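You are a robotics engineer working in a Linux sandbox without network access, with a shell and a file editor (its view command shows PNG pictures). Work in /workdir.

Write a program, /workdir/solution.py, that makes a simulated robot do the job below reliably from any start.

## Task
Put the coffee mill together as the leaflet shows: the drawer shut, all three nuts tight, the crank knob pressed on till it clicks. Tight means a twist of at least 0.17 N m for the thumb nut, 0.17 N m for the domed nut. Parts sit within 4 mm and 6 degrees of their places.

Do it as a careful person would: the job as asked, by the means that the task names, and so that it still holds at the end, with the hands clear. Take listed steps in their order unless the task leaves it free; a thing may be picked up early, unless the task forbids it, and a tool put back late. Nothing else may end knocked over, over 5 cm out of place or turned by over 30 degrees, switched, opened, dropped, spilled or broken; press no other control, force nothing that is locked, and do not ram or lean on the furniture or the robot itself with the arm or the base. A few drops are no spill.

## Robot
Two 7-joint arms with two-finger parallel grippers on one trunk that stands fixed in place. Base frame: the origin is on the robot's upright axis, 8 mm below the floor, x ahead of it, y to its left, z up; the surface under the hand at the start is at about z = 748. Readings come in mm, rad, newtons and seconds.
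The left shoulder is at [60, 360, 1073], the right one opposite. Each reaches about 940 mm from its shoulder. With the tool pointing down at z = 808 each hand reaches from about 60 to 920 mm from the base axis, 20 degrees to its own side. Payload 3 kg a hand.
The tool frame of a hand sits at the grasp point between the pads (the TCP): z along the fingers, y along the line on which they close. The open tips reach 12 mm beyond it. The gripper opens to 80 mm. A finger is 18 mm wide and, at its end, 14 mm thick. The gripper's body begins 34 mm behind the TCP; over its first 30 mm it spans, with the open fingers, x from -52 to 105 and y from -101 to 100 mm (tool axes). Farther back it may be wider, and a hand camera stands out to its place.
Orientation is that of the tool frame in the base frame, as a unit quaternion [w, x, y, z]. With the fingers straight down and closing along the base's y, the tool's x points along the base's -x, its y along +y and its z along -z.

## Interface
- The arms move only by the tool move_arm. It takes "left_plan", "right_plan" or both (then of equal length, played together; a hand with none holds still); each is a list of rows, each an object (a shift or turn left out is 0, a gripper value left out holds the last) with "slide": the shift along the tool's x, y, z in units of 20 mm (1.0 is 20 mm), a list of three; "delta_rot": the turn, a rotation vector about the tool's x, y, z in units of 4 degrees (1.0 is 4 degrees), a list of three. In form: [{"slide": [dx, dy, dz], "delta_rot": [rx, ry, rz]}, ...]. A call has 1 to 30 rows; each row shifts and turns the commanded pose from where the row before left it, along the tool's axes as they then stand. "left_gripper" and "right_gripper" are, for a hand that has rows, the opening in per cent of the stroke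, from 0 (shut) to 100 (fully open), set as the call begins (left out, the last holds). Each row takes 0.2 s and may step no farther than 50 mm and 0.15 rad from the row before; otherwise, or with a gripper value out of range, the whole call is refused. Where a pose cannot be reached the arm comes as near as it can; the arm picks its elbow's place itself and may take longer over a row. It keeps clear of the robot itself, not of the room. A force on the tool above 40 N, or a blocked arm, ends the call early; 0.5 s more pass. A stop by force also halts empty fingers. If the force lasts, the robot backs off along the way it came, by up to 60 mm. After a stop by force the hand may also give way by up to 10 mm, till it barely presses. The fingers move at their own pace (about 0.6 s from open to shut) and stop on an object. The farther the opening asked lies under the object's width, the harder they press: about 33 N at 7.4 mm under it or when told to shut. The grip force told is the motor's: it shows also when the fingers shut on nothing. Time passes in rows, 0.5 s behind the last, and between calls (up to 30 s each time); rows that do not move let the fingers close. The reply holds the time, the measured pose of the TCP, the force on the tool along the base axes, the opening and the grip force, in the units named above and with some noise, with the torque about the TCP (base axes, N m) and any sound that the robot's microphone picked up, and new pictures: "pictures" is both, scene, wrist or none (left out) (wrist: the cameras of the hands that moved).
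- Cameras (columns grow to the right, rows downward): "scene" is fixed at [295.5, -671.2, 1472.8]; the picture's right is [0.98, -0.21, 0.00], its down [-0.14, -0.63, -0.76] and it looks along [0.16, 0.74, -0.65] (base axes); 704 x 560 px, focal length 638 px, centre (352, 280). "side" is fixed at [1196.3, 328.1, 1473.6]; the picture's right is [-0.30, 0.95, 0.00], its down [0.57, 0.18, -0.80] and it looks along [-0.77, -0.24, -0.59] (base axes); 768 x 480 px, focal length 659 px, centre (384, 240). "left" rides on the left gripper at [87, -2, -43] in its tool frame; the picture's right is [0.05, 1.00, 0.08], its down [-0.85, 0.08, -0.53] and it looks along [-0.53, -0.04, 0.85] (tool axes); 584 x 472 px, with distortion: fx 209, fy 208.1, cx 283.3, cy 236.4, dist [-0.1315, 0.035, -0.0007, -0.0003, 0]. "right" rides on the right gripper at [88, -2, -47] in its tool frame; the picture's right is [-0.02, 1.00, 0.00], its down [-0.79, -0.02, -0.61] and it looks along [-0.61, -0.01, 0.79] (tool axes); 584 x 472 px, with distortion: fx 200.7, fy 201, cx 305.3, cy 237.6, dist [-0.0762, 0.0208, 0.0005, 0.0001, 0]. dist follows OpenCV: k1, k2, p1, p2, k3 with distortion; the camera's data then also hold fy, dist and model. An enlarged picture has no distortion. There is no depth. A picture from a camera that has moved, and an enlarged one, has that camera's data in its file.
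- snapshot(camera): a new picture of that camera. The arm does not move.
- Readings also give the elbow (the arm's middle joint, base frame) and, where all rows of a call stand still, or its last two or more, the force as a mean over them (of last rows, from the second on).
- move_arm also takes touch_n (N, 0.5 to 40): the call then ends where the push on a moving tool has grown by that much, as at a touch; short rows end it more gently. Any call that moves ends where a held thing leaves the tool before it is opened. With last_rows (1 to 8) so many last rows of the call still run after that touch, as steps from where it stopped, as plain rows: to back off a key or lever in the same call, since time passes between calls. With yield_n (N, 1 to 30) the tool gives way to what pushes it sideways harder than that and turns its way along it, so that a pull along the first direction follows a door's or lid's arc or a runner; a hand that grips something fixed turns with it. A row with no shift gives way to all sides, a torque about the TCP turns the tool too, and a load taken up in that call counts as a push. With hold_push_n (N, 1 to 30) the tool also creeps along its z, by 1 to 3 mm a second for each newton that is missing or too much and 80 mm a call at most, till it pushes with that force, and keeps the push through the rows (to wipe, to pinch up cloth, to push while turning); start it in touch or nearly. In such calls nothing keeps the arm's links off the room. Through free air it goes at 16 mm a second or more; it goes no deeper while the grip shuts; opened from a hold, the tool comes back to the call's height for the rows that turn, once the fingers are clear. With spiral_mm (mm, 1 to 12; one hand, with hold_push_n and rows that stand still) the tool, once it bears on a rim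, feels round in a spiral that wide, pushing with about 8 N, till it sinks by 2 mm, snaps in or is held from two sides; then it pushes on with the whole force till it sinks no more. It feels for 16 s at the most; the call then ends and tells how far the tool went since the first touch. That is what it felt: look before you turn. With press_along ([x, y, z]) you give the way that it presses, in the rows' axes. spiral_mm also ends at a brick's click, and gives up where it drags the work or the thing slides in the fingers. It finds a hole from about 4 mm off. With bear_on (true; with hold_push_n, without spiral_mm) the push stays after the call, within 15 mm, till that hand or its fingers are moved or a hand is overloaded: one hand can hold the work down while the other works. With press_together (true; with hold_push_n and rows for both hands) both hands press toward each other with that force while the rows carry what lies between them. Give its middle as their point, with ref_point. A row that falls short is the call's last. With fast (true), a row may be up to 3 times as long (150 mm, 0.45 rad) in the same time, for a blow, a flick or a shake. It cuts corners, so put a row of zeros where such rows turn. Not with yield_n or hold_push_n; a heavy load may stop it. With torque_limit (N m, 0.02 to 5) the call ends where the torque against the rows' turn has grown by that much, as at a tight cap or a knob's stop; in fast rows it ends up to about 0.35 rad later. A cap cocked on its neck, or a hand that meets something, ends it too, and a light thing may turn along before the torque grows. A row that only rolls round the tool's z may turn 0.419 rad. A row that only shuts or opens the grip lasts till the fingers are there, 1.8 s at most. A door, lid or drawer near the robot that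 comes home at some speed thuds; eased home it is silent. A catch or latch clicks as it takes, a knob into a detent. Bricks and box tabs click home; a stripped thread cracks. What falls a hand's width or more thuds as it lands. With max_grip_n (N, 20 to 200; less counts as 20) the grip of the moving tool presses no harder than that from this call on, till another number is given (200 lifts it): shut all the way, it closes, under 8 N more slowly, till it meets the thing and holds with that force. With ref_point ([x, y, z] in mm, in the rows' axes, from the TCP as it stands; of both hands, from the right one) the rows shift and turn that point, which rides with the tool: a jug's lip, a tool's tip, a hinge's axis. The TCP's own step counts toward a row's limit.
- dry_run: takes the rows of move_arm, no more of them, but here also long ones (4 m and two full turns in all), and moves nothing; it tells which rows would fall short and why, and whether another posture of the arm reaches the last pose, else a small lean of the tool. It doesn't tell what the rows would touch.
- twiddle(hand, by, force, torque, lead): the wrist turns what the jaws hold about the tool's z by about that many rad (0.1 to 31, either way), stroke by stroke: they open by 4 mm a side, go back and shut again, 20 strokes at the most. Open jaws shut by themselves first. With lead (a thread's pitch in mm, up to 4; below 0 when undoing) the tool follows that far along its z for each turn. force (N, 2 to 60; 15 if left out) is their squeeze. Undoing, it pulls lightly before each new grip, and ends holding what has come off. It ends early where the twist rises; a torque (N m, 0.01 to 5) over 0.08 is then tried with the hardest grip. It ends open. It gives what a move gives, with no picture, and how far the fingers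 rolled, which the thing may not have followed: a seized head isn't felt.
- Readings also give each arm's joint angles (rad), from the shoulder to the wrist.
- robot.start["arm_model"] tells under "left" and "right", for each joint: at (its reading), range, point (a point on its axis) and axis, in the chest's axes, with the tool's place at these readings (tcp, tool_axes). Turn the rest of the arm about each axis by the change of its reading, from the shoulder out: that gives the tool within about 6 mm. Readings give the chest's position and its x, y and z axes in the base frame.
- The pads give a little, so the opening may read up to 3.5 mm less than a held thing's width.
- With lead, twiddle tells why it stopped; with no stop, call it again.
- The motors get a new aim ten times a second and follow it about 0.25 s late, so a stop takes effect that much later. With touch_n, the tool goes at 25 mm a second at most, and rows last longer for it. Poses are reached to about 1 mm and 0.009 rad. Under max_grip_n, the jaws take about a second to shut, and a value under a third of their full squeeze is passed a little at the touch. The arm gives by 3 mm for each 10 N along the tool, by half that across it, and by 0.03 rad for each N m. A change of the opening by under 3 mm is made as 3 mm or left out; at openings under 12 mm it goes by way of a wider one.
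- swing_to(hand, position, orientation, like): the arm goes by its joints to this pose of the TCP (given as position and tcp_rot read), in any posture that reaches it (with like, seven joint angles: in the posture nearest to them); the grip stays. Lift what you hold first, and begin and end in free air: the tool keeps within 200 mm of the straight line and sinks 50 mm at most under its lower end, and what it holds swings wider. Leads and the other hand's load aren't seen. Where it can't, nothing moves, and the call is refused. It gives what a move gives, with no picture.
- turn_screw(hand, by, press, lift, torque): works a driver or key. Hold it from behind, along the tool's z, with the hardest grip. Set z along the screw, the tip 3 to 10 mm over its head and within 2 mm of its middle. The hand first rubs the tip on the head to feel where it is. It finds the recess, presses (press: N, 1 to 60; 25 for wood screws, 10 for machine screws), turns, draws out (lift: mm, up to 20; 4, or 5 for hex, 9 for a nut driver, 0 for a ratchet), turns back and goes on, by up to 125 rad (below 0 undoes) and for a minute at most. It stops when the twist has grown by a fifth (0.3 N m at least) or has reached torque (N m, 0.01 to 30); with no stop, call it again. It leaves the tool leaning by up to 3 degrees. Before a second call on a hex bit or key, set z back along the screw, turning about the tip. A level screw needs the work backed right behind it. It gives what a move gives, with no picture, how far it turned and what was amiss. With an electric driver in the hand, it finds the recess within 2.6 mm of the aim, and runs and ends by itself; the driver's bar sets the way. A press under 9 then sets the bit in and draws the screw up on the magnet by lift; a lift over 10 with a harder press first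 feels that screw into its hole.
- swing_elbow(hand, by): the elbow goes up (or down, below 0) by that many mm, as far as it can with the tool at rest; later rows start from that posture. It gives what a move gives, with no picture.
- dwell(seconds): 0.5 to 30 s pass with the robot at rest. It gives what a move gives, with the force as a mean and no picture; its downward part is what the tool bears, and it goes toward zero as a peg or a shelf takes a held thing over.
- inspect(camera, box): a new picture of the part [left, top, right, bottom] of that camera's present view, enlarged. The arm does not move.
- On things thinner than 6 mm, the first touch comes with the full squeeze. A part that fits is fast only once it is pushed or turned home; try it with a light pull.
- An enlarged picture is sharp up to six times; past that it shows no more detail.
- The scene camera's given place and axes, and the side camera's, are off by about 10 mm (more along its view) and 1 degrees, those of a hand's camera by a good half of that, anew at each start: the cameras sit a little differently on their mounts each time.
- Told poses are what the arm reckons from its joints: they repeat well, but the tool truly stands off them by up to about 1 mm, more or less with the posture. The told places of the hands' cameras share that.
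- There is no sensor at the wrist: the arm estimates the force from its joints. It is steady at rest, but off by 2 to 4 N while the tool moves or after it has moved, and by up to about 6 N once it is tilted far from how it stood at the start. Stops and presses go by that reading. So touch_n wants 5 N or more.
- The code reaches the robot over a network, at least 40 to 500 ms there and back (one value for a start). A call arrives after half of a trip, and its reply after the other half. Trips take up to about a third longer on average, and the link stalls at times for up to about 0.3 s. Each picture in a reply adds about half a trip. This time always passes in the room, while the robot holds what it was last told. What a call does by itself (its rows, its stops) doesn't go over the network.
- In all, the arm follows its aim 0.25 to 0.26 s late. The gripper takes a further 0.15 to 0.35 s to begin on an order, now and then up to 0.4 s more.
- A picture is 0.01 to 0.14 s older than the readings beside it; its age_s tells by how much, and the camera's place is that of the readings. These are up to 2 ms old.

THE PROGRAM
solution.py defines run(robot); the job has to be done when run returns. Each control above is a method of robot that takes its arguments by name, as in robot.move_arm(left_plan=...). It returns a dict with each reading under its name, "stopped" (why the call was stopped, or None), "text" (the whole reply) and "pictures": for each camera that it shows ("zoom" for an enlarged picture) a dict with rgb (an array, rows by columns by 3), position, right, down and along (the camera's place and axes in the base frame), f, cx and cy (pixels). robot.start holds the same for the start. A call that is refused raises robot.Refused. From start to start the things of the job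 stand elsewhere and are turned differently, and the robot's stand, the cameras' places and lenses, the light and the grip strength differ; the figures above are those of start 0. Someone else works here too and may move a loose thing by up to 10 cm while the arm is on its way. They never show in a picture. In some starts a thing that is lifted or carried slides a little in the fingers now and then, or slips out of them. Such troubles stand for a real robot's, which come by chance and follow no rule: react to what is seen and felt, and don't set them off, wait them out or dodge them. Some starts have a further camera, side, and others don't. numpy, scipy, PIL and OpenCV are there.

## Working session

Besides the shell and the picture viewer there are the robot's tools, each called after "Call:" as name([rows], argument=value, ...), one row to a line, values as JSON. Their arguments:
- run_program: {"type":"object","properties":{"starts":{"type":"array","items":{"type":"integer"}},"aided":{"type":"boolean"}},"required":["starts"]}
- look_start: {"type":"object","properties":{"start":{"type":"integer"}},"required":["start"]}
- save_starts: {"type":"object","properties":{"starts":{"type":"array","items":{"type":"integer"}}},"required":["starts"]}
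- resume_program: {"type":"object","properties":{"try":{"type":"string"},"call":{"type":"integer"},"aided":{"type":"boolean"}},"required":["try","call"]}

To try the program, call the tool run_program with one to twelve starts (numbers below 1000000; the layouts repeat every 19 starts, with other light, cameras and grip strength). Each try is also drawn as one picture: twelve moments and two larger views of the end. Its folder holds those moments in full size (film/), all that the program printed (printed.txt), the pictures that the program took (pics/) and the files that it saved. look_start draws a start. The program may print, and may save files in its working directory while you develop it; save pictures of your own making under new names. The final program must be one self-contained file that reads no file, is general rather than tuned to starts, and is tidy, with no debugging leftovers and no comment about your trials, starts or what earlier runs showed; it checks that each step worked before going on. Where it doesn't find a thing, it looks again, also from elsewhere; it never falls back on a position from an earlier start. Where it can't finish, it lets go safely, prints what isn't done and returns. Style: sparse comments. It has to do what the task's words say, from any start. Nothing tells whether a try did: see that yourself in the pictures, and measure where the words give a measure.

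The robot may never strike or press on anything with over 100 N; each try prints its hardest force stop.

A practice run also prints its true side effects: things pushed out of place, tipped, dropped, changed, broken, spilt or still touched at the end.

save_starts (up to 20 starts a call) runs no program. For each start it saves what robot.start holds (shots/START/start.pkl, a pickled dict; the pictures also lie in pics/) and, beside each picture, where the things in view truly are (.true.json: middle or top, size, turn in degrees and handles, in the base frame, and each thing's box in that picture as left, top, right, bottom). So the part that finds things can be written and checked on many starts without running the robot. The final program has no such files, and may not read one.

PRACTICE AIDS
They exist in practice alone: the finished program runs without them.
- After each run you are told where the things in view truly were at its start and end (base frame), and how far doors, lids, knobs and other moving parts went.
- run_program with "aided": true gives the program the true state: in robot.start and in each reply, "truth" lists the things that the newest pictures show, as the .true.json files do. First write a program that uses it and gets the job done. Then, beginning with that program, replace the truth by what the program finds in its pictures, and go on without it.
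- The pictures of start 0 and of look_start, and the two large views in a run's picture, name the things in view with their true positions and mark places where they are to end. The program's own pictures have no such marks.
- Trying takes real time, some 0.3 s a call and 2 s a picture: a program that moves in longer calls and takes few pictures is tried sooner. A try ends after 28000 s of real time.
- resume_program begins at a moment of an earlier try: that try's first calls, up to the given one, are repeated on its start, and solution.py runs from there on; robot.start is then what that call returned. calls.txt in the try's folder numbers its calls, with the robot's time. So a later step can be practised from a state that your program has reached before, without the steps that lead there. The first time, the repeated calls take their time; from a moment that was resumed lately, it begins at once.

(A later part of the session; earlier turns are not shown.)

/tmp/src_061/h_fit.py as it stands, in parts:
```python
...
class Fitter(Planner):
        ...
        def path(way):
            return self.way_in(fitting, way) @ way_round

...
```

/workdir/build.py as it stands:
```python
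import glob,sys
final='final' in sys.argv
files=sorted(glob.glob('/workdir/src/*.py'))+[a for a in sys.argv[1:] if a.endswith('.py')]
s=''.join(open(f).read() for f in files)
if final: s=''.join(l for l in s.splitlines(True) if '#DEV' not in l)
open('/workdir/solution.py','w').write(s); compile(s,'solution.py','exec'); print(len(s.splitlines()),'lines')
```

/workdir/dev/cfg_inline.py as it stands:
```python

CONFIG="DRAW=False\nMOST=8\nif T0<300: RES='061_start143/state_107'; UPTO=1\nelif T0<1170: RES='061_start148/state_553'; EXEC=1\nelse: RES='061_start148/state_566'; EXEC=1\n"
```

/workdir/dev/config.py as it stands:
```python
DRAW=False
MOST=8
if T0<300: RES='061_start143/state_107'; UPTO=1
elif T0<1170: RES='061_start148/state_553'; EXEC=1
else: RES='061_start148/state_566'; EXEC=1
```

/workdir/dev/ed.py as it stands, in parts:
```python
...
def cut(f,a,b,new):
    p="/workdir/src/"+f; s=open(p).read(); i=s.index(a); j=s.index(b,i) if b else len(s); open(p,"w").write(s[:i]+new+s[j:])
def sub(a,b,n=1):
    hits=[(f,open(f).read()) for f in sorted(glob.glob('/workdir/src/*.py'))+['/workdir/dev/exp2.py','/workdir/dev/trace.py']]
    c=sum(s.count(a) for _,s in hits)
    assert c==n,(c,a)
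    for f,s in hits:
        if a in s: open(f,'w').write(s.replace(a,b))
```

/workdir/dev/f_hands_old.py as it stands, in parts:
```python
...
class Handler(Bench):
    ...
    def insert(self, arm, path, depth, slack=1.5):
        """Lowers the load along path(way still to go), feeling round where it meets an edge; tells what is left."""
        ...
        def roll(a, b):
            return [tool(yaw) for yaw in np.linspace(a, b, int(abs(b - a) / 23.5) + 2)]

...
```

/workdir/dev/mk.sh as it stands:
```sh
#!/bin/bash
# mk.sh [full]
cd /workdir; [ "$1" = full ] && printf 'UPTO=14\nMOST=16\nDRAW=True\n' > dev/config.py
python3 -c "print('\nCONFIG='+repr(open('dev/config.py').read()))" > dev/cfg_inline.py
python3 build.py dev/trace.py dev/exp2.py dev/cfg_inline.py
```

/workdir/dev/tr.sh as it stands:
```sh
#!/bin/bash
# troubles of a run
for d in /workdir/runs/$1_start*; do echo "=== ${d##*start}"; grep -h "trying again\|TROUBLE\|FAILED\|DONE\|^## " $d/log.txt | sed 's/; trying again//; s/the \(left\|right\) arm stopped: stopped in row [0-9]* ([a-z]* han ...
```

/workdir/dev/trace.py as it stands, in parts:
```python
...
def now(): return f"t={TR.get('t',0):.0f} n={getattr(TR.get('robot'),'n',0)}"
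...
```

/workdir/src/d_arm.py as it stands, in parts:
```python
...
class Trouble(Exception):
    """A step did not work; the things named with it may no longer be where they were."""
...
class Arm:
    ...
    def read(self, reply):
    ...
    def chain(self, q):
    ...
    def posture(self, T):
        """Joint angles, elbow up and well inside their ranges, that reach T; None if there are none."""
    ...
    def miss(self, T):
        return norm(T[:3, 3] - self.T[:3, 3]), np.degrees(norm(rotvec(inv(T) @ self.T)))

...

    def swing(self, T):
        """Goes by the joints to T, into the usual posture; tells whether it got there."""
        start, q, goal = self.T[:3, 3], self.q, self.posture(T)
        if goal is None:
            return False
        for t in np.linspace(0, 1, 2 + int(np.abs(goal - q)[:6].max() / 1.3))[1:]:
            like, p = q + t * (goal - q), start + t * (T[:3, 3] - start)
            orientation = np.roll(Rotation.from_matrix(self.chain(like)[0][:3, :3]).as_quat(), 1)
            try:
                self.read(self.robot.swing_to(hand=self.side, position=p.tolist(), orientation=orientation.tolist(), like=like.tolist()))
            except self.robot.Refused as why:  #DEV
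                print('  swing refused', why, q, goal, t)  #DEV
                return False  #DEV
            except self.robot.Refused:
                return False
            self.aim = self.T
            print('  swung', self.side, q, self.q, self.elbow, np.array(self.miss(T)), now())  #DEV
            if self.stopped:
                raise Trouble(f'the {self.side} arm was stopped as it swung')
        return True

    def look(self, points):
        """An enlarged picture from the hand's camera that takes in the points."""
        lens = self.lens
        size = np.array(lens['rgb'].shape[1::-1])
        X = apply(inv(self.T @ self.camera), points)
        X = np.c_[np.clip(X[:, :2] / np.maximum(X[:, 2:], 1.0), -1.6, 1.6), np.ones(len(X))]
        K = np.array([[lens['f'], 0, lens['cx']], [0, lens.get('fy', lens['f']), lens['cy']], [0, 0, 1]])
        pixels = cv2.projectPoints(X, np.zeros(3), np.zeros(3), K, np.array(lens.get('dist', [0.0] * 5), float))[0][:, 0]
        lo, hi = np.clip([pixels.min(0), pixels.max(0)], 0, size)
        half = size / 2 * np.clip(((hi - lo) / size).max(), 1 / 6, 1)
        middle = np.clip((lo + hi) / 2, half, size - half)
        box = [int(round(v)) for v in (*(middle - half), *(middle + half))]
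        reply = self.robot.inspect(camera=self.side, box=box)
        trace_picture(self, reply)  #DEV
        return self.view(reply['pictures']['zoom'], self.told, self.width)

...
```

```bash
cd /workdir && cat > /tmp/e.py <<'EOF'
import sys; sys.path.insert(0,'/workdir/dev'); from ed import *
cut('d_arm','    def swing(self, T):','    def look(self, points):','''    def swing(self, T):
        """Goes by the joints to T, into the usual posture; tells whether it got there."""
        goal = self.posture(T)
        for _ in range(0 if goal is None else 8):
            counts = dict.fromkeys(1 + int(np.abs(goal - self.q)[:6].max() / stride) for stride in (1.3, 2.0, 0.6, 7.0))
            stages = next((n for n in counts if self.swing_partly(T, goal, 1 / n)), 0)
            if stages < 2:
                return stages == 1
        return False

    def swing_partly(self, T, goal, part):
        like, p = self.q + part * (goal - self.q), (self.T + part * (T - self.T))[:3, 3]
        orientation = np.roll(Rotation.from_matrix(self.chain(like)[0][:3, :3]).as_quat(), 1)
        q = self.q  #DEV
        try:
            self.read(self.robot.swing_to(hand=self.side, position=p.tolist(), orientation=orientation.tolist(), like=like.tolist()))
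        except self.robot.Refused as why:  #DEV
            print('  swing refused', why, q, goal, part)  #DEV
            return False  #DEV
        except self.robot.Refused:
            return False
        self.aim = self.T
        print('  swung', self.side, round(part, 2), q, self.q, self.elbow, np.array(self.miss(T)), now())  #DEV
        if self.stopped:
            raise Trouble(f'the {self.side} arm was stopped as it swung')
        return True

''')
EOF
cat dev/ed.py; python3 /tmp/e.py; sed -n 250,290p src/d_arm.py; dev/mk.sh
```

```text
import glob
def cut(f,a,b,new):
    p="/workdir/src/"+f; s=open(p).read(); i=s.index(a); j=s.index(b,i) if b else len(s); open(p,"w").write(s[:i]+new+s[j:])
def sub(a,b,n=1):
    hits=[(f,open(f).read()) for f in sorted(glob.glob('/workdir/src/*.py'))+['/workdir/dev/exp2.py','/workdir/dev/trace.py']]
    c=sum(s.count(a) for _,s in hits)
    assert c==n,(c,a)
    for f,s in hits:
        if a in s: open(f,'w').write(s.replace(a,b))
                return
            print('  elbow', self.side, round(aside), round((self.elbow - self.shoulder) @ self.wrist(self.T)[:3, 1]), self.q, self.miss(self.aim))  #DEV
            self.aim = self.T

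    def tangled(self):
        return np.abs(self.q[[2, 4]]).max() > 2.0 or np.minimum(self.q - self.limits[:, 0], self.limits[:, 1] - self.q).min() < 0.06

    def swing(self, T):
        """Goes by the joints to T, into the usual posture; tells whether it got there."""
        start, q, goal = self.T[:3, 3], self.q, self.posture(T)
        if goal is None:
            return False
        for t in np.linspace(0, 1, 2 + int(np.abs(goal - q)[:6].max() / 1.3))[1:]:
            like, p = q + t * (goal - q), start + t * (T[:3, 3] - start)
            orientation = np.roll(Rotation.from_matrix(self.chain(like)[0][:3, :3]).as_quat(), 1)
            try:
                self.read(self.robot.swing_to(hand=self.side, position=p.tolist(), orientation=orientation.tolist(), like=like.tolist()))
            except self.robot.Refused as why:  #DEV
                print('  swing refused', why, q, goal, t)  #DEV
                return False  #DEV
            except self.robot.Refused:
                return False
            self.aim = self.T
            print('  swung', self.side, q, self.q, self.elbow, np.array(self.miss(T)), now())  #DEV
            if self.stopped:
                raise Trouble(f'the {self.side} arm was stopped as it swung')
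        return True

    def look(self, points):
        """An enlarged picture from the hand's camera that takes in the points."""
        lens = self.lens
        size = np.array(lens['rgb'].shape[1::-1])
        X = apply(inv(self.T @ self.camera), points)
        X = np.c_[np.clip(X[:, :2] / np.maximum(X[:, 2:], 1.0), -1.6, 1.6), np.ones(len(X))]
        K = np.array([[lens['f'], 0, lens['cx']], [0, lens.get('fy', lens['f']), lens['cy']], [0, 0, 1]])
        pixels = cv2.projectPoints(X, np.zeros(3), np.zeros(3), K, np.array(lens.get('dist', [0.0] * 5), float))[0][:, 0]
        lo, hi = np.clip([pixels.min(0), pixels.max(0)], 0, size)
        half = size / 2 * np.clip(((hi - lo) / size).max(), 1 / 6, 1)
        middle = np.clip((lo + hi) / 2, half, size - half)
        box = [int(round(v)) for v in (*(middle - half), *(middle + half))]
        reply = self.robot.inspect(camera=self.side, box=box)
2723 linesTraceback (most recent call last):
  File "/tmp/e.py", line 2, in <module>
    cut('d_arm','    def swing(self, T):','    def look(self, points):','''    def swing(self, T):
    ~~~^^^^^^^^^^^^^^^^^^^^^^^^^^^^^^^^^^^^^^^^^^^^^^^^^^^^^^^^^^^^^^^^^^^^^^^^^^^^^^^^^^^^^^^^^^^
            """Goes by the joints to T, into the usual posture; tells whether it got there."""
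            ^^^^^^^^^^^^^^^^^^^^^^^^^^^^^^^^^^^^^^^^^^^^^^^^^^^^^^^^^^^^^^^^^^^^^^^^^^^^^^^^^^
    ...<24 lines>...
    
    
    ''')
    ^^^^
  File "/workdir/dev/ed.py", line 3, in cut
    p="/workdir/src/"+f; s=open(p).read(); i=s.index(a); j=s.index(b,i) if b else len(s); open(p,"w").write(s[:i]+new+s[j:])
                           ~~~~^^^
FileNotFoundError: [Errno 2] No such file or directory: '/workdir/src/d_arm'
```

```bash
cd /workdir && sed -i "s/cut('d_arm',/cut('d_arm.py',/" /tmp/e.py && python3 /tmp/e.py; sed -n 254,286p src/d_arm.py; dev/mk.sh
```

```text
    def tangled(self):
        return np.abs(self.q[[2, 4]]).max() > 2.0 or np.minimum(self.q - self.limits[:, 0], self.limits[:, 1] - self.q).min() < 0.06

    def swing(self, T):
        """Goes by the joints to T, into the usual posture; tells whether it got there."""
        goal = self.posture(T)
        for _ in range(0 if goal is None else 8):
            counts = dict.fromkeys(1 + int(np.abs(goal - self.q)[:6].max() / stride) for stride in (1.3, 2.0, 0.6, 7.0))
            stages = next((n for n in counts if self.swing_partly(T, goal, 1 / n)), 0)
            if stages < 2:
                return stages == 1
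        return False

    def swing_partly(self, T, goal, part):
        like, p = self.q + part * (goal - self.q), (self.T + part * (T - self.T))[:3, 3]
        orientation = np.roll(Rotation.from_matrix(self.chain(like)[0][:3, :3]).as_quat(), 1)
        q = self.q  #DEV
        try:
            self.read(self.robot.swing_to(hand=self.side, position=p.tolist(), orientation=orientation.tolist(), like=like.tolist()))
        except self.robot.Refused as why:  #DEV
            print('  swing refused', why, q, goal, part)  #DEV
            return False  #DEV
        except self.robot.Refused:
            return False
        self.aim = self.T
        print('  swung', self.side, round(part, 2), q, self.q, self.elbow, np.array(self.miss(T)), now())  #DEV
        if self.stopped:
            raise Trouble(f'the {self.side} arm was stopped as it swung')
        return True

    def look(self, points):
        """An enlarged picture from the hand's camera that takes in the points."""
        lens = self.lens
2729 lines
```

Call:
resume_program(try="061_start143", call=107)

```text
start 143: the program ran to its end; ended at 433 s after 116 calls; force stops 0; side effects: none; picture: runs/064_start143/film.png
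truly, at the start (base frame, mm): 
truly, at the end (base frame, mm): mill case middle [611.0, 307.0, 818.0], turned -96.0 degrees; grounds drawer middle [591.0, 310.0, 773.0], turned -96.0 degrees; burr ring middle [732.0, 356.0, 755.0], turned -127.0 degrees; burr spindle middle [689.0, 601.0, 807.0], turned -71.0 degrees; bean hopper middle [423.0, 573.0, 762.0], turned -100.0 degrees; bridge bar middle [649.0, 42.0, 756.0], turned -83.0 degrees; half lid middle [516.0, -67.0, 751.0], turned 69.0 degrees; half lid middle [765.0, 89.0, 751.0], turned -111.0 degrees; spacer sleeve middle [679.0, 183.0, 745.0], turned 91.0 degrees; setting ring middle [802.0, -57.0, 743.0], turned -8.0 degrees; crank arm middle [748.0, -77.0, 751.0], turned -59.0 degrees; thumb nut middle [617.0, 144.0, 745.0], turned -26.0 degrees; thumb nut middle [597.0, -140.0, 745.0], turned 8.0 degrees; domed nut middle [704.0, -127.0, 748.0], turned 112.0 degrees; crank knob middle [419.0, 45.0, 753.0], turned 147.0 degrees
```

Call:
resume_program(try="061_start148", call=553)

```text
start 148: the program ran to its end; ended at 1340 s after 91 calls; force stops 0; side effects: none; picture: runs/065_start148/film.png
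truly, at the start (base frame, mm): mill case middle [535.0, 180.0, 818.0], turned -66.0 degrees; grounds drawer middle [426.0, 335.0, 761.0], turned 79.0 degrees; burr ring middle [663.0, 472.0, 755.0], turned 140.0 degrees; burr spindle middle [665.0, 365.0, 807.0], turned 16.0 degrees; bean hopper middle [462.0, 465.0, 762.0], turned 102.0 degrees; bridge bar middle [637.0, 38.0, 756.0], turned -78.0 degrees; half lid middle [595.0, -167.0, 750.0], turned -124.0 degrees; half lid middle [448.0, -97.0, 750.0], turned 137.0 degrees; spacer sleeve middle [659.0, 210.0, 745.0], turned -33.0 degrees; setting ring middle [391.0, 86.0, 742.0], turned 130.0 degrees; crank arm middle [736.0, -155.0, 751.0], turned -61.0 degrees; thumb nut middle [444.0, 117.0, 745.0], turned -115.0 degrees; thumb nut middle [481.0, 35.0, 745.0], turned -107.0 degrees; domed nut middle [707.0, -189.0, 748.0], turned 127.0 degrees; crank knob middle [348.0, -8.0, 752.0], turned -47.0 degrees; spindle holder middle [543.0, 389.0, 750.0], turned -46.0 degrees
truly, at the end (base frame, mm): mill case middle [533.0, 220.0, 818.0], turned -81.0 degrees; grounds drawer middle [513.0, 216.0, 773.0], turned -81.0 degrees; burr ring middle [533.0, 220.0, 827.0], turned 114.0 degrees; burr spindle middle [533.0, 220.0, 859.0], turned 6.0 degrees; bean hopper middle [533.0, 220.0, 854.0], turned 35.0 degrees; bridge bar middle [533.0, 220.0, 881.0], turned -81.0 degrees; half lid middle [503.0, 216.0, 883.0], turned 99.0 degrees; half lid middle [563.0, 225.0, 883.0], turned -81.0 degrees; spacer sleeve middle [534.0, 220.0, 891.0], turned 0.0 degrees; setting ring middle [391.0, 86.0, 742.0], turned 130.0 degrees; crank arm middle [736.0, -155.0, 751.0], turned -61.0 degrees; thumb nut middle [543.0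, 163.0, 891.0], turned 0.0 degrees; thumb nut middle [524.0, 276.0, 891.0], turned -25.0 degrees; domed nut middle [707.0, -189.0, 748.0], turned 127.0 degrees; crank knob middle [348.0, -8.0, 752.0], turned -47.0 degrees; spindle holder middle [543.0, 389.0, 750.0], turned -46.0 degrees
```

```bash
cd /workdir && grep -n "swing refused\|swung\|TROUBLE\|DONE\|FAILED" runs/064_start143/log.txt | cut -c1-260; echo; cut -c1-240 runs/065_start148/log.txt | head -70
```

```text
6:!! TROUBLE t=234 n=108 fit_part>mount>put_on>fetch>carry>travel>fly>cross>go 
10:  swing refused it found no way there; nothing moved [-2.59 -0.12  2.75  2.42 -2.01 -0.58  0.35] [ 0.54 -0.35 -0.    2.32  0.    1.17 -0.79] 0.3333333333333333
11:  swung left 0.5 [-2.59 -0.12  2.75  2.42 -2.01 -0.58  0.35] [-0.28 -0.71  1.    2.81 -0.27  0.28 -0.56] [ -86.   245.1 1342.1] [82.42 47.72] t=246 n=114
12:  swung left 1.0 [-0.28 -0.71  1.    2.81 -0.27  0.28 -0.56] [ 0.53 -0.35  0.01  2.32  0.01  1.18 -0.79] [  32.  375. 1398.] [1.12 0.34] t=248 n=115
29:  swung left 0.5 [ 0.87  0.22 -0.45  1.63 -0.2   2.03 -0.31] [ 0.02 -0.42 -0.07  2.27 -0.04  1.67 -0.42] [   4.9  367.1 1395. ] [208.23  30.93] t=310 n=152
30:  swung left 1.0 [ 0.02 -0.42 -0.07  2.27 -0.04  1.67 -0.42] [-0.7  -0.77  0.    2.57  0.    1.34 -0.7 ] [ -63.1  256.2 1357.1] [0.47 0.2 ] t=312 n=153
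58:DONE t=433 n=223

   > 1161.9 left stopped in row 6 (left hand): the held thing left the tool; the commanded pose is now the measured one
   > 1161.9 right stopped in row 6 (left hand): the held thing left the tool; the commanded pose is now the measured one
 find sleeve [([681.0, 222.0], 0.51), ([684.0, 213.0], 0.48), ([675.0, 221.0], 0.47)]
  see sleeve [681.7  222.03 745.63] yaw -137.5 tilt 90.0 0.55 0.0
push sleeve left [681.7  222.03 745.63] yaw -137.5 tilt 90.0 tool [678.05 242.89 754.8 ] yaw 9.3 tilt 28.6 [  22.51 -138.18    0.  ] t=1185 n=566
 find sleeve [([699.0, 84.0], 0.48), ([696.0, 77.0], 0.47), ([694.0, 89.0], 0.46)]
  see sleeve [687.42  80.5  745.63] yaw 11.9 tilt 90.0 0.56 0.0
carry sleeve to [501.5  -41.5  742.06] yaw 135.0 tilt 35.0
take sleeve left 8.5 lean 30 open 14 t=1223 n=579
  see sleeve [686.63  80.57 745.63] yaw -172.5 tilt 90.0 0.49 0.0
  see sleeve [687.62  80.85 745.63] yaw 7.6 tilt 90.0 0.43 0.0
  width 15.0 16.2 25.8 z -0.4
  bias [ 0.93 -0.04 -0.73] yaw 0.1 tilt 2.0
  inhand [-0.24  0.26  0.23] yaw 0.0 tilt 0.3 0.59 15.0 vs grip [-0.57 -0.39  1.17] yaw -0.1 tilt 0.7
  set down [0.58 0.5  0.63] yaw 0.2 tilt 0.2
 find sleeve [([498.0, -38.0], 0.58), ([491.0, -35.0], 0.43), ([500.0, -44.0], 0.43)]
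  see sleeve [498.43 -38.41 737.23] yaw 0.3 tilt 0.0 0.62 0.0
take sleeve left 1.0 lean 0 open 14 t=1276 n=608
  see sleeve [498.33 -38.5  737.22] yaw -89.3 tilt 0.0 0.61 0.0
  see sleeve [498.18 -39.57 737.24] yaw -86.6 tilt 0.0 0.48 0.0
  width 15.0 15.6 26.1 z 1.0
  bias [-0.38  0.03  0.29] yaw 0.0 tilt 0.4
  inhand [-0.74 -0.54  0.04] yaw -0.1 tilt 1.6 0.46 15.0 vs grip [-0.27 -0.42  0.72] yaw -0.1 tilt 1.6
  mill [ 0.09 -0.46  0.37] yaw -0.1 tilt 0.0 0.65
  mill [-0.41 -0.03  0.19] yaw -0.2 tilt 0.0 0.59
  host [-0.    0.   52.86] yaw -1.5 tilt 0.0 [ -0.01   0.12 192.86] [(-83, 0.67), (-83, 0.67), (-82, 0.67), (-84, 0.66), (-60, 0.52), (-54, 0.5)] 
  inhand [-0.32  0.16  0.49] yaw -0.1 tilt 0.1 0.46 15.0 vs grip [ 0.01 -0.27  0.23] yaw -0.1 tilt 1.8
  down to 0.49 [-0.64  0.35] [-2.   1.6  9.6] t=1317 n=630
  mill [ 0.    0.5  -0.23] yaw 0.2 tilt 0.0 0.6
  over sleeve [ -0.7   -0.08 148.3 ] yaw 59.1 tilt 2.0 [0.66, 0.66, 0.66, 0.28, 0.26, 0.27, 0.18, 0.17, 0.17, 0.15, 0.14, 0.13] 
 mounted sleeve [1.1  0.71 2.  ] t=1323 n=636
== saved 636 (0, None) t=1323 n=636
  swung right 1.0 [ 0.05 -0.8  -0.27  2.56 -0.2   1.36 -0.09] [-0.   -0.77  0.    2.57 -0.    1.34  0.  ] [-100.2 -359.  1358.2] [0.5  0.36] t=1340 n=644
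DONE t=1340 n=644
```

```bash
cd /workdir && printf 'UPTO=14\nMOST=30\nDRAW=False\n' > dev/config.py; dev/mk.sh; rm -rf /tmp/src_066; cp -r src /tmp/src_066; df -h /workdir | tail -1
```

```text
2729 lines
/dev/vda        252G   16G   66G  20% /
```

Call:
run_program(starts=[150,151,152,153,154,155,156,157,158,159,160,161])

```text
start 150: the program ran to its end; ended at 1763 s after 956 calls; force stops 0; side effects: none; picture: runs/066_start150/film.png
truly, at the start (base frame, mm): mill case middle [483.0, 63.0, 832.0], turned -108.0 degrees; grounds drawer middle [479.0, 256.0, 772.0], turned 148.0 degrees; burr ring middle [595.0, 352.0, 765.0], turned 69.0 degrees; burr spindle middle [768.0, 278.0, 821.0], turned -161.0 degrees; bean hopper middle [457.0, 473.0, 773.0], turned -130.0 degrees; bridge bar middle [597.0, -126.0, 766.0], turned 76.0 degrees; half lid middle [531.0, -330.0, 761.0], turned 162.0 degrees; half lid middle [316.0, -184.0, 761.0], turned -15.0 degrees; spacer sleeve middle [350.0, 165.0, 755.0], turned -166.0 degrees; setting ring middle [397.0, -91.0, 752.0], turned 116.0 degrees; crank arm middle [654.0, 12.0, 761.0], turned -104.0 degrees; thumb nut middle [459.0, -239.0, 755.0], turned 61.0 degrees; thumb nut middle [419.0, -195.0, 755.0], turned -80.0 degrees; domed nut middle [682.0, -153.0, 758.0], turned 21.0 degrees; crank knob middle [356.0, -275.0, 763.0], turned 115.0 degrees; spindle holder middle [644.0, 266.0, 760.0], turned -134.0 degrees
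truly, at the end (base frame, mm): mill case middle [487.0, 53.0, 832.0], turned -150.0 degrees; grounds drawer middle [476.0, 72.0, 784.0], turned -151.0 degrees; burr ring middle [487.0, 52.0, 842.0], turned 7.0 degrees; burr spindle middle [487.0, 53.0, 877.0], turned -153.0 degrees; bean hopper middle [487.0, 52.0, 871.0], turned -147.0 degrees; bridge bar middle [487.0, 53.0, 900.0], turned 30.0 degrees; half lid middle [471.0, 81.0, 902.0], turned 31.0 degrees; half lid middle [502.0, 25.0, 902.0], turned -150.0 degrees; spacer sleeve middle [487.0, 53.0, 911.0], turned 178.0 degrees; setting ring middle [487.0, 53.0, 922.0], turned 119.0 degrees; crank arm middle [450.0, 31.0, 939.0], turned -149.0 degrees; thumb nut middle [540.0, 83.0, 911.0], turned 23.0 degrees; thumb nut middle [434.0, 23.0, 911.0], turned -137.0 degrees; domed nut middle [487.0, 53.0, 947.0], turned 2.0 degrees; crank knob middle [411.0, 7.0, 955.0], turned 93.0 degrees

start 151: the program ran to its end; ended at 1609 s after 872 calls; force stops 0; side effects: none; picture: runs/066_start151/film.png
truly, at the start (base frame, mm): mill case middle [558.0, -43.0, 823.0], turned -99.0 degrees; grounds drawer middle [521.0, 179.0, 767.0], turned -8.0 degrees; burr ring middle [682.0, 195.0, 760.0], turned -99.0 degrees; burr spindle middle [787.0, 26.0, 812.0], turned -91.0 degrees; bean hopper middle [646.0, 347.0, 767.0], turned 69.0 degrees; bridge bar middle [586.0, -280.0, 761.0], turned -129.0 degrees; half lid middle [388.0, -25.0, 755.0], turned 16.0 degrees; half lid middle [472.0, -422.0, 755.0], turned -76.0 degrees; spacer sleeve middle [345.0, -296.0, 750.0], turned 127.0 degrees; setting ring middle [713.0, -62.0, 747.0], turned -38.0 degrees; crank arm middle [697.0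, -172.0, 756.0], turned 170.0 degrees; thumb nut middle [348.0, -180.0, 750.0], turned -75.0 degrees; thumb nut middle [401.0, 113.0, 750.0], turned -111.0 degrees; domed nut middle [682.0, -349.0, 753.0], turned -43.0 degrees; crank knob middle [332.0, -130.0, 757.0], turned 171.0 degrees; parts rest middle [566.0, -263.0, 750.0], turned -129.0 degrees
truly, at the end (base frame, mm): mill case middle [559.0, -43.0, 823.0], turned -100.0 degrees; grounds drawer middle [539.0, -40.0, 778.0], turned -100.0 degrees; burr ring middle [559.0, -44.0, 833.0], turned -115.0 degrees; burr spindle middle [559.0, -43.0, 865.0], turned 165.0 degrees; bean hopper middle [560.0, -44.0, 860.0], turned 28.0 degrees; bridge bar middle [559.0, -44.0, 888.0], turned -100.0 degrees; half lid middle [590.0, -50.0, 890.0], turned -100.0 degrees; half lid middle [529.0, -38.0, 890.0], turned 80.0 degrees; spacer sleeve middle [559.0, -44.0, 898.0], turned -174.0 degrees; setting ring middle [560.0, -44.0, 909.0], turned 167.0 degrees; crank arm middle [553.0, -84.0, 925.0], turned -99.0 degrees; thumb nut middle [549.0, -101.0, 898.0], turned -167.0 degrees; thumb nut middle [569.0, 14.0, 898.0], turned 129.0 degrees; domed nut middle [559.0, -44.0, 932.0], turned 96.0 degrees; crank knob middle [546.0, -127.0, 940.0], turned -90.0 degrees; parts rest middle [566.0, -263.0, 750.0], turned -129.0 degrees

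start 152: the program ran to its end; ended at 1599 s after 902 calls; force stops 0; side effects: none; picture: runs/066_start152/film.png
truly, at the start (base frame, mm): mill case middle [518.0, 129.0, 829.0], turned -87.0 degrees; grounds drawer middle [349.0, 480.0, 771.0], turned 56.0 degrees; burr ring middle [494.0, 494.0, 764.0], turned -21.0 degrees; burr spindle middle [474.0, 357.0, 818.0], turned 75.0 degrees; bean hopper middle [331.0, 234.0, 771.0], turned -78.0 degrees; bridge bar middle [586.0, -109.0, 765.0], turned -116.0 degrees; half lid middle [371.0, -138.0, 760.0], turned -104.0 degrees; half lid middle [730.0, -178.0, 760.0], turned -74.0 degrees; spacer sleeve middle [336.0, -11.0, 754.0], turned 142.0 degrees; setting ring middle [647.0, 134.0, 752.0], turned -1.0 degrees; crank arm middle [301.0, 41.0, 760.0], turned -98.0 degrees; thumb nut middle [667.0, 73.0, 754.0], turned 68.0 degrees; thumb nut middle [616.0, -193.0, 754.0], turned 39.0 degrees; domed nut middle [665.0, -218.0, 757.0], turned 74.0 degrees; crank knob middle [476.0, -273.0, 762.0], turned -137.0 degrees; parts rest middle [563.0, -98.0, 754.0], turned -116.0 degrees
truly, at the end (base frame, mm): mill case middle [550.0, 133.0, 829.0], turned -74.0 degrees; grounds drawer middle [529.0, 128.0, 783.0], turned -74.0 degrees; burr ring middle [550.0, 133.0, 838.0], turned -31.0 degrees; burr spindle middle [549.0, 133.0, 872.0], turned 12.0 degrees; bean hopper middle [550.0, 133.0, 867.0], turned -89.0 degrees; bridge bar middle [550.0, 133.0, 895.0], turned -74.0 degrees; half lid middle [580.0, 141.0, 897.0], turned -74.0 degrees; half lid middle [520.0, 124.0, 897.0], turned 106.0 degrees; spacer sleeve middle [550.0, 133.0, 905.0], turned 52.0 degrees; setting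 ring middle [550.0, 133.0, 916.0], turned 15.0 degrees; crank arm middle [562.0, 94.0, 932.0], turned -73.0 degrees; thumb nut middle [566.0, 76.0, 905.0], turned 12.0 degrees; thumb nut middle [533.0, 190.0, 905.0], turned 68.0 degrees; domed nut middle [549.0, 133.0, 940.0], turned -74.0 degrees; crank knob middle [575.0, 51.0, 948.0], turned -106.0 degrees; spindle holder middle [489.0, 286.0, 759.0], turned -61.0 degrees

start 153: the program ran to its end; ended at 1271 s after 750 calls; force stops 0; side effects: none; picture: runs/066_start153/film.png
truly, at the start (base frame, mm): mill case middle [610.0, 125.0, 822.0], turned -95.0 degrees; grounds drawer middle [584.0, 478.0, 766.0], turned -170.0 degrees; burr ring middle [789.0, 188.0, 759.0], turned -124.0 degrees; burr spindle middle [560.0, 317.0, 811.0], turned 86.0 degrees; bean hopper middle [445.0, 126.0, 766.0], turned -29.0 degrees; bridge bar middle [718.0, -79.0, 760.0], turned -87.0 degrees; half lid middle [542.0, -227.0, 755.0], turned 30.0 degrees; half lid middle [477.0, -8.0, 755.0], turned 3.0 degrees; spacer sleeve middle [771.0, 118.0, 749.0], turned -163.0 degrees; setting ring middle [461.0, -62.0, 747.0], turned 29.0 degrees; crank arm middle [779.0, -23.0, 755.0], turned -57.0 degrees; thumb nut middle [565.0, -37.0, 749.0], turned 109.0 degrees; thumb nut middle [426.0, 237.0, 749.0], turned 125.0 degrees; domed nut middle [716.0, -251.0, 752.0], turned -141.0 degrees; crank knob middle [457.0, -261.0, 757.0], turned -90.0 degrees; spindle holder middle [641.0, 341.0, 754.0], turned -127.0 degrees
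truly, at the end (base frame, mm): mill case middle [610.0, 126.0, 822.0], turned -95.0 degrees; grounds drawer middle [590.0, 128.0, 777.0], turned -95.0 degrees; burr ring middle [610.0, 126.0, 831.0], turned -140.0 degrees; burr spindle middle [610.0, 126.0, 863.0], turned 80.0 degrees; bean hopper middle [611.0, 126.0, 858.0], turned -6.0 degrees; bridge bar middle [610.0, 126.0, 885.0], turned -95.0 degrees; half lid middle [580.0, 129.0, 887.0], turned 86.0 degrees; half lid middle [641.0, 123.0, 887.0], turned -95.0 degrees; spacer sleeve middle [610.0, 126.0, 895.0], turned 104.0 degrees; setting ring middle [610.0, 126.0, 906.0], turned 82.0 degrees; crank arm middle [608.0, 86.0, 922.0], turned -94.0 degrees; thumb nut middle [606.0, 69.0, 895.0], turned -145.0 degrees; thumb nut middle [615.0, 183.0, 895.0], turned -148.0 degrees; domed nut middle [610.0, 126.0, 929.0], turned -165.0 degrees; crank knob middle [605.0, 43.0, 937.0], turned -108.0 degrees

start 154: the program ran to its end; ended at 1630 s after 910 calls; force stops 0; side effects: none; picture: runs/066_start154/film.png
truly, at the start (base frame, mm): mill case middle [587.0, 279.0, 817.0], turned 17.0 degrees; grounds drawer middle [388.0, 633.0, 757.0], turned 137.0 degrees; burr ring middle [619.0, 422.0, 750.0], turned -173.0 degrees; burr spindle middle [583.0, 497.0, 806.0], turned 70.0 degrees; bean hopper middle [303.0, 387.0, 758.0], turned 23.0 degrees; bridge bar middle [615.0, -17.0, 751.0], turned -90.0 degrees; half lid middle [350.0, -90.0, 746.0], turned 45.0 degrees; half lid middle [422.0, 60.0, 746.0], turned -24.0 degrees; spacer sleeve middle [321.0, 90.0, 740.0], turned 125.0 degrees; setting ring middle [372.0, 276.0, 737.0], turned -105.0 degrees; crank arm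 middle [606.0, -191.0, 746.0], turned -116.0 degrees; thumb nut middle [438.0, 199.0, 740.0], turned -102.0 degrees; thumb nut middle [324.0, -2.0, 740.0], turned -59.0 degrees; domed nut middle [363.0, 184.0, 743.0], turned 23.0 degrees; crank knob middle [617.0, 155.0, 748.0], turned -8.0 degrees; spindle holder middle [506.0, 453.0, 745.0], turned -30.0 degrees
truly, at the end (base frame, mm): mill case middle [590.0, 287.0, 817.0], turned -28.0 degrees; grounds drawer middle [579.0, 268.0, 769.0], turned -28.0 degrees; burr ring middle [589.0, 287.0, 827.0], turned -133.0 degrees; burr spindle middle [589.0, 287.0, 862.0], turned 58.0 degrees; bean hopper middle [589.0, 287.0, 857.0], turned 70.0 degrees; bridge bar middle [589.0, 287.0, 886.0], turned -28.0 degrees; half lid middle [574.0, 258.0, 888.0], turned 152.0 degrees; half lid middle [605.0, 316.0, 888.0], turned -28.0 degrees; spacer sleeve middle [589.0, 287.0, 896.0], turned 138.0 degrees; setting ring middle [589.0, 287.0, 908.0], turned -120.0 degrees; crank arm middle [628.0, 268.0, 925.0], turned -27.0 degrees; thumb nut middle [644.0, 258.0, 896.0], turned -165.0 degrees; thumb nut middle [535.0, 316.0, 896.0], turned -126.0 degrees; domed nut middle [589.0, 287.0, 933.0], turned 77.0 degrees; crank knob middle [669.0, 247.0, 941.0], turned 143.0 degrees; spindle holder middle [506.0, 453.0, 745.0], turned -30.0 degrees

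start 155: the program ran to its end; ended at 1737 s after 860 calls; force stops 0; side effects: none; picture: runs/066_start155/film.png
truly, at the start (base frame, mm): mill case middle [460.0, 325.0, 813.0], turned -102.0 degrees; grounds drawer middle [272.0, 669.0, 756.0], turned 169.0 degrees; burr ring middle [613.0, 344.0, 749.0], turned -152.0 degrees; burr spindle middle [615.0, 576.0, 802.0], turned 170.0 degrees; bean hopper middle [345.0, 489.0, 756.0], turned 49.0 degrees; bridge bar middle [607.0, 143.0, 750.0], turned -83.0 degrees; half lid middle [423.0, -77.0, 745.0], turned 4.0 degrees; half lid middle [552.0, -156.0, 745.0], turned -99.0 degrees; spacer sleeve middle [733.0, 41.0, 739.0], turned -136.0 degrees; setting ring middle [486.0, 189.0, 737.0], turned 119.0 degrees; crank arm middle [327.0, 319.0, 745.0], turned 60.0 degrees; thumb nut middle [639.0, -32.0, 739.0], turned -95.0 degrees; thumb nut middle [678.0, 218.0, 739.0], turned 165.0 degrees; domed nut middle [357.0, 69.0, 742.0], turned 177.0 degrees; crank knob middle [550.0, 0.0, 747.0], turned -4.0 degrees; spindle holder middle [559.0, 531.0, 744.0], turned -48.0 degrees
truly, at the end (base frame, mm): mill case middle [482.0, 368.0, 813.0], turned -43.0 degrees; grounds drawer middle [467.0, 353.0, 767.0], turned -43.0 degrees; burr ring middle [482.0, 368.0, 823.0], turned -79.0 degrees; burr spindle middle [481.0, 369.0, 856.0], turned 133.0 degrees; bean hopper middle [482.0, 368.0, 851.0], turned 39.0 degrees; bridge bar middle [482.0, 368.0, 879.0], turned -43.0 degrees; half lid middle [502.0, 391.0, 880.0], turned -43.0 degrees; half lid middle [461.0, 345.0, 880.0], turned 137.0 degrees; spacer sleeve middle [482.0, 368.0, 889.0], turned -151.0 degrees; setting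 ring middle [482.0, 369.0, 900.0], turned -135.0 degrees; crank arm middle [512.0, 341.0, 916.0], turned -41.0 degrees; thumb nut middle [438.0, 408.0, 889.0], turned -4.0 degrees; thumb nut middle [525.0, 329.0, 889.0], turned -157.0 degrees; domed nut middle [481.0, 368.0, 924.0], turned 112.0 degrees; crank knob middle [545.0, 312.0, 931.0], turned -119.0 degrees

start 156: the program ran to its end; ended at 1723 s after 850 calls; force stops 0; side effects: none; picture: runs/066_start156/film.png
truly, at the start (base frame, mm): mill case middle [639.0, 319.0, 833.0], turned 3.0 degrees; grounds drawer middle [431.0, 212.0, 773.0], turned -33.0 degrees; burr ring middle [585.0, 566.0, 766.0], turned 1.0 degrees; burr spindle middle [595.0, 179.0, 822.0], turned -92.0 degrees; bean hopper middle [397.0, 615.0, 774.0], turned -15.0 degrees; bridge bar middle [661.0, 88.0, 767.0], turned -71.0 degrees; half lid middle [584.0, -120.0, 761.0], turned 4.0 degrees; half lid middle [424.0, -195.0, 761.0], turned 142.0 degrees; spacer sleeve middle [478.0, 350.0, 756.0], turned 138.0 degrees; setting ring middle [749.0, 91.0, 753.0], turned -89.0 degrees; crank arm middle [523.0, 82.0, 762.0], turned 155.0 degrees; thumb nut middle [346.0, 180.0, 756.0], turned -133.0 degrees; thumb nut middle [445.0, 64.0, 756.0], turned 39.0 degrees; domed nut middle [321.0, 341.0, 759.0], turned 61.0 degrees; crank knob middle [526.0, -6.0, 764.0], turned 50.0 degrees; parts rest middle [636.0, 79.0, 756.0], turned -71.0 degrees
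truly, at the end (base frame, mm): mill case middle [641.0, 320.0, 833.0], turned -88.0 degrees; grounds drawer middle [619.0, 319.0, 785.0], turned -88.0 degrees; burr ring middle [641.0, 319.0, 843.0], turned -9.0 degrees; burr spindle middle [641.0, 320.0, 878.0], turned -92.0 degrees; bean hopper middle [640.0, 319.0, 873.0], turned -56.0 degrees; bridge bar middle [641.0, 320.0, 902.0], turned -88.0 degrees; half lid middle [608.0, 318.0, 904.0], turned 92.0 degrees; half lid middle [673.0, 321.0, 904.0], turned -88.0 degrees; spacer sleeve middle [641.0, 320.0, 913.0], turned 132.0 degrees; setting ring middle [641.0, 320.0, 924.0], turned -91.0 degrees; crank arm middle [643.0, 277.0, 941.0], turned -86.0 degrees; thumb nut middle [643.0, 258.0, 913.0], turned -62.0 degrees; thumb nut middle [638.0, 381.0, 913.0], turned 136.0 degrees; domed nut middle [641.0, 320.0, 949.0], turned 20.0 degrees; crank knob middle [646.0, 231.0, 957.0], turned 164.0 degrees; spindle holder middle [541.0, 479.0, 761.0], turned -99.0 degrees

start 157: the program ran to its end; ended at 1689 s after 1013 calls; force stops 0; side effects: none; picture: runs/066_start157/film.png
truly, at the start (base frame, mm): mill case middle [557.0, 62.0, 819.0], turned 22.0 degrees; grounds drawer middle [466.0, 265.0, 759.0], turned -46.0 degrees; burr ring middle [485.0, 464.0, 752.0], turned 44.0 degrees; burr spindle middle [643.0, 383.0, 808.0], turned -39.0 degrees; bean hopper middle [624.0, 503.0, 759.0], turned -94.0 degrees; bridge bar middle [633.0, -176.0, 752.0], turned -96.0 degrees; half lid middle [390.0, -334.0, 747.0], turned -109.0 degrees; half lid middle [540.0, -349.0, 747.0], turned 69.0 degrees; spacer sleeve middle [400.0, -28.0, 742.0], turned -178.0 degrees;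 setting ring middle [506.0, -96.0, 739.0], turned 6.0 degrees; crank arm middle [766.0, 61.0, 748.0], turned -64.0 degrees; thumb nut middle [568.0, -56.0, 742.0], turned -109.0 degrees; thumb nut middle [407.0, 122.0, 742.0], turned -41.0 degrees; domed nut middle [666.0, -374.0, 745.0], turned 118.0 degrees; crank knob middle [766.0, -33.0, 749.0], turned 119.0 degrees; parts rest middle [607.0, -173.0, 741.0], turned -96.0 degrees
truly, at the end (base frame, mm): mill case middle [558.0, 122.0, 819.0], turned 35.0 degrees; grounds drawer middle [571.0, 104.0, 771.0], turned 35.0 degrees; burr ring middle [558.0, 121.0, 829.0], turned -25.0 degrees; burr spindle middle [558.0, 122.0, 864.0], turned -59.0 degrees; bean hopper middle [558.0, 121.0, 859.0], turned -134.0 degrees; bridge bar middle [558.0, 122.0, 888.0], turned -145.0 degrees; half lid middle [540.0, 148.0, 890.0], turned 35.0 degrees; half lid middle [578.0, 95.0, 890.0], turned -145.0 degrees; spacer sleeve middle [558.0, 122.0, 899.0], turned -175.0 degrees; setting ring middle [558.0, 122.0, 911.0], turned 32.0 degrees; crank arm middle [593.0, 147.0, 927.0], turned 36.0 degrees; thumb nut middle [608.0, 157.0, 899.0], turned 152.0 degrees; thumb nut middle [508.0, 86.0, 899.0], turned -2.0 degrees; domed nut middle [558.0, 122.0, 936.0], turned -127.0 degrees; crank knob middle [630.0, 175.0, 944.0], turned 81.0 degrees

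start 158: the program ran to its end; ended at 1424 s after 814 calls; force stops 0; side effects: none; picture: runs/066_start158/film.png
truly, at the start (base frame, mm): mill case middle [712.0, 102.0, 817.0], turned 135.0 degrees; grounds drawer middle [402.0, 289.0, 757.0], turned -70.0 degrees; burr ring middle [465.0, 106.0, 750.0], turned -66.0 degrees; burr spindle middle [562.0, 164.0, 806.0], turned 44.0 degrees; bean hopper middle [439.0, 489.0, 757.0], turned 162.0 degrees; bridge bar middle [604.0, -101.0, 751.0], turned -62.0 degrees; half lid middle [453.0, -297.0, 745.0], turned -71.0 degrees; half lid middle [659.0, -322.0, 745.0], turned -120.0 degrees; spacer sleeve middle [730.0, -106.0, 740.0], turned 41.0 degrees; setting ring middle [516.0, 46.0, 737.0], turned 119.0 degrees; crank arm middle [504.0, 7.0, 751.0], turned -109.0 degrees; thumb nut middle [844.0, -130.0, 740.0], turned 33.0 degrees; thumb nut middle [532.0, 257.0, 740.0], turned 77.0 degrees; domed nut middle [825.0, -35.0, 743.0], turned 143.0 degrees; crank knob middle [403.0, -35.0, 747.0], turned 128.0 degrees; parts rest middle [579.0, -114.0, 740.0], turned -62.0 degrees
truly, at the end (base frame, mm): mill case middle [652.0, 82.0, 817.0], turned 31.0 degrees; grounds drawer middle [663.0, 63.0, 769.0], turned 31.0 degrees; burr ring middle [652.0, 82.0, 827.0], turned -139.0 degrees; burr spindle middle [651.0, 82.0, 862.0], turned 26.0 degrees; bean hopper middle [652.0, 82.0, 857.0], turned 147.0 degrees; bridge bar middle [652.0, 82.0, 886.0], turned -149.0 degrees; half lid middle [635.0, 111.0, 888.0], turned 30.0 degrees; half lid middle [668.0, 54.0, 888.0], turned -149.0 degrees; spacer sleeve middle [651.0, 82.0, 896.0], turned 55.0 degrees; setting ring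 middle [651.0, 82.0, 908.0], turned 27.0 degrees; crank arm middle [688.0, 104.0, 925.0], turned 31.0 degrees; thumb nut middle [599.0, 51.0, 896.0], turned -140.0 degrees; thumb nut middle [705.0, 114.0, 896.0], turned 176.0 degrees; domed nut middle [651.0, 82.0, 933.0], turned 156.0 degrees; crank knob middle [728.0, 128.0, 941.0], turned 122.0 degrees

start 159: the program ran to its end; ended at 1642 s after 809 calls; force stops 0; side effects: none; picture: runs/066_start159/film.png
truly, at the start (base frame, mm): mill case middle [615.0, 68.0, 816.0], turned 161.0 degrees; grounds drawer middle [403.0, 169.0, 759.0], turned 65.0 degrees; burr ring middle [730.0, 357.0, 752.0], turned -26.0 degrees; burr spindle middle [648.0, 384.0, 805.0], turned 67.0 degrees; bean hopper middle [366.0, 326.0, 759.0], turned -172.0 degrees; bridge bar middle [645.0, -126.0, 753.0], turned -94.0 degrees; half lid middle [615.0, -312.0, 748.0], turned -156.0 degrees; half lid middle [526.0, -354.0, 748.0], turned -109.0 degrees; spacer sleeve middle [341.0, -16.0, 742.0], turned 109.0 degrees; setting ring middle [437.0, -51.0, 740.0], turned -75.0 degrees; crank arm middle [354.0, -338.0, 748.0], turned 123.0 degrees; thumb nut middle [714.0, -188.0, 742.0], turned 5.0 degrees; thumb nut middle [381.0, -327.0, 742.0], turned 94.0 degrees; domed nut middle [526.0, 133.0, 745.0], turned 178.0 degrees; crank knob middle [443.0, -225.0, 750.0], turned -95.0 degrees; spindle holder middle [564.0, 234.0, 747.0], turned -126.0 degrees
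truly, at the end (base frame, mm): mill case middle [659.0, 68.0, 816.0], turned -79.0 degrees; grounds drawer middle [638.0, 63.0, 770.0], turned -79.0 degrees; burr ring middle [659.0, 68.0, 826.0], turned -32.0 degrees; burr spindle middle [659.0, 68.0, 859.0], turned 7.0 degrees; bean hopper middle [659.0, 67.0, 854.0], turned 155.0 degrees; bridge bar middle [659.0, 67.0, 882.0], turned -79.0 degrees; half lid middle [691.0, 73.0, 883.0], turned -79.0 degrees; half lid middle [630.0, 62.0, 883.0], turned 101.0 degrees; spacer sleeve middle [659.0, 67.0, 892.0], turned -161.0 degrees; setting ring middle [659.0, 67.0, 903.0], turned 9.0 degrees; crank arm middle [668.0, 27.0, 919.0], turned -78.0 degrees; thumb nut middle [670.0, 10.0, 892.0], turned 135.0 degrees; thumb nut middle [648.0, 125.0, 892.0], turned -154.0 degrees; domed nut middle [659.0, 67.0, 927.0], turned 8.0 degrees; crank knob middle [677.0, -16.0, 934.0], turned -137.0 degrees

start 160: the program ran to its end; ended at 1408 s after 831 calls; force stops 0; side effects: none; picture: runs/066_start160/film.png
truly, at the start (base frame, mm): mill case middle [712.0, 65.0, 814.0], turned 97.0 degrees; grounds drawer middle [416.0, 50.0, 756.0], turned 7.0 degrees; burr ring middle [609.0, 284.0, 748.0], turned 140.0 degrees; burr spindle middle [388.0, 272.0, 803.0], turned 132.0 degrees; bean hopper middle [497.0, 243.0, 756.0], turned 43.0 degrees; bridge bar middle [728.0, -148.0, 750.0], turned -73.0 degrees; half lid middle [705.0, -371.0, 744.0], turned -11.0 degrees; half lid middle [892.0, -157.0, 744.0], turned -33.0 degrees; spacer sleeve middle [597.0, -222.0, 739.0], turned 23.0 degrees; setting ring middle [834.0, -345.0, 736.0], turned -91.0 degrees; crank arm middle [562.0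, -394.0, 745.0], turned -155.0 degrees; thumb nut middle [590.0, -138.0, 739.0], turned 133.0 degrees; thumb nut middle [631.0, -42.0, 739.0], turned 71.0 degrees; domed nut middle [500.0, -347.0, 742.0], turned -131.0 degrees; crank knob middle [474.0, -195.0, 746.0], turned 175.0 degrees; spindle holder middle [646.0, 207.0, 744.0], turned -76.0 degrees
truly, at the end (base frame, mm): mill case middle [632.0, 45.0, 814.0], turned -39.0 degrees; grounds drawer middle [618.0, 29.0, 767.0], turned -39.0 degrees; burr ring middle [632.0, 45.0, 824.0], turned 116.0 degrees; burr spindle middle [632.0, 45.0, 858.0], turned 47.0 degrees; bean hopper middle [633.0, 45.0, 852.0], turned 1.0 degrees; bridge bar middle [632.0, 45.0, 881.0], turned -39.0 degrees; half lid middle [653.0, 70.0, 883.0], turned -39.0 degrees; half lid middle [613.0, 20.0, 883.0], turned 141.0 degrees; spacer sleeve middle [632.0, 45.0, 891.0], turned 47.0 degrees; setting ring middle [632.0, 45.0, 902.0], turned -40.0 degrees; crank arm middle [666.0, 20.0, 919.0], turned -37.0 degrees; thumb nut middle [679.0, 8.0, 891.0], turned -41.0 degrees; thumb nut middle [586.0, 83.0, 891.0], turned -108.0 degrees; domed nut middle [632.0, 45.0, 927.0], turned -146.0 degrees; crank knob middle [701.0, -7.0, 934.0], turned -115.0 degrees

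start 161: the program ran to its end; ended at 1511 s after 846 calls; force stops 0; side effects: none; picture: runs/066_start161/film.png
truly, at the start (base frame, mm): 
truly, at the end (base frame, mm): mill case middle [658.0, -35.0, 833.0], turned -138.0 degrees; grounds drawer middle [644.0, -18.0, 785.0], turned -138.0 degrees; burr ring middle [658.0, -35.0, 842.0], turned 161.0 degrees; burr spindle middle [658.0, -34.0, 876.0], turned 126.0 degrees; bean hopper middle [658.0, -34.0, 871.0], turned -57.0 degrees; bridge bar middle [658.0, -35.0, 900.0], turned 42.0 degrees; half lid middle [679.0, -58.0, 901.0], turned -138.0 degrees; half lid middle [637.0, -11.0, 901.0], turned 42.0 degrees; spacer sleeve middle [658.0, -35.0, 910.0], turned 123.0 degrees; setting ring middle [658.0, -35.0, 922.0], turned -140.0 degrees; crank arm middle [627.0, -63.0, 938.0], turned -138.0 degrees; thumb nut middle [703.0, 6.0, 910.0], turned -144.0 degrees; thumb nut middle [614.0, -75.0, 910.0], turned -26.0 degrees; domed nut middle [658.0, -34.0, 946.0], turned -153.0 degrees; crank knob middle [593.0, -93.0, 954.0], turned -125.0 degrees
```

```bash
cd /workdir; dev/tr.sh 066 | cut -c1-220; grep -c "leant on\|swing refused\|BUG" runs/066_start*/log.txt
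```

```text
=== 150
the lid did not go in t=920 n=472 fit_part>mount>put_on 
the lid is not where it was t=967 n=502 fit_part>fetch>take 
the left arm stopped: the held thing left the tool t=1177 n=629 fit_part>fetch>carry>take>move>go 
the left arm stopped: the held thing left the tool t=1258 n=672 fit_part>line_up>travel>fly>cross>go 
the right arm stopped: the held thing left the tool t=1656 n=882 fit_part>line_up>travel>fly>cross>go 
DONE t=1763 n=956
=== 151
the hopper is not where it was t=388 n=221 fit_part>fetch>take 
DONE t=1609 n=872
=== 152
the drawer is not where it was t=255 n=150 fit_part>fetch>take 
DONE t=1599 n=902
=== 153
DONE t=1271 n=750
=== 154
the left arm stopped: the held thing left the tool t=930 n=499 fit_part>line_up>travel>fly>cross>go 
the left arm stopped: the held thing left the tool t=1190 n=660 fit_part>line_up>travel>fly>cross>go 
the knob did not go in t=1548 n=853 fit_part>mount>put_on 
DONE t=1630 n=910
=== 155
the drawer is not where it was t=244 n=118 fit_part>fetch>carry>take 
DONE t=1736 n=860
=== 156
DONE t=1723 n=850
=== 157
the drawer is not where it was t=186 n=117 fit_part>fetch>take 
the right arm stopped: the held thing left the tool t=582 n=361 fit_part>line_up>travel>fly>cross>go 
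the right arm stopped: the held thing left the tool t=1570 n=926 fit_part>fetch>carry>take>move>go 
DONE t=1689 n=1013
=== 158
the setting ring lies otherwise than it seemed to t=981 n=553 fit_part>fetch>take 
DONE t=1424 n=814
=== 159
the right arm stopped: out of reach t=332 n=159 fit_part>fetch>take>travel>fly>cross>go 
DONE t=1642 n=809
=== 160
DONE t=1408 n=831
=== 161
the drawer is not where it was t=188 n=108 fit_part>fetch>carry>take 
DONE t=1511 n=846
runs/066_start150/log.txt:0
runs/066_start151/log.txt:0
runs/066_start152/log.txt:0
runs/066_start153/log.txt:0
runs/066_start154/log.txt:0
runs/066_start155/log.txt:0
runs/066_start156/log.txt:0
runs/066_start157/log.txt:0
runs/066_start158/log.txt:0
runs/066_start159/log.txt:0
runs/066_start160/log.txt:0
runs/066_start161/log.txt:0
```

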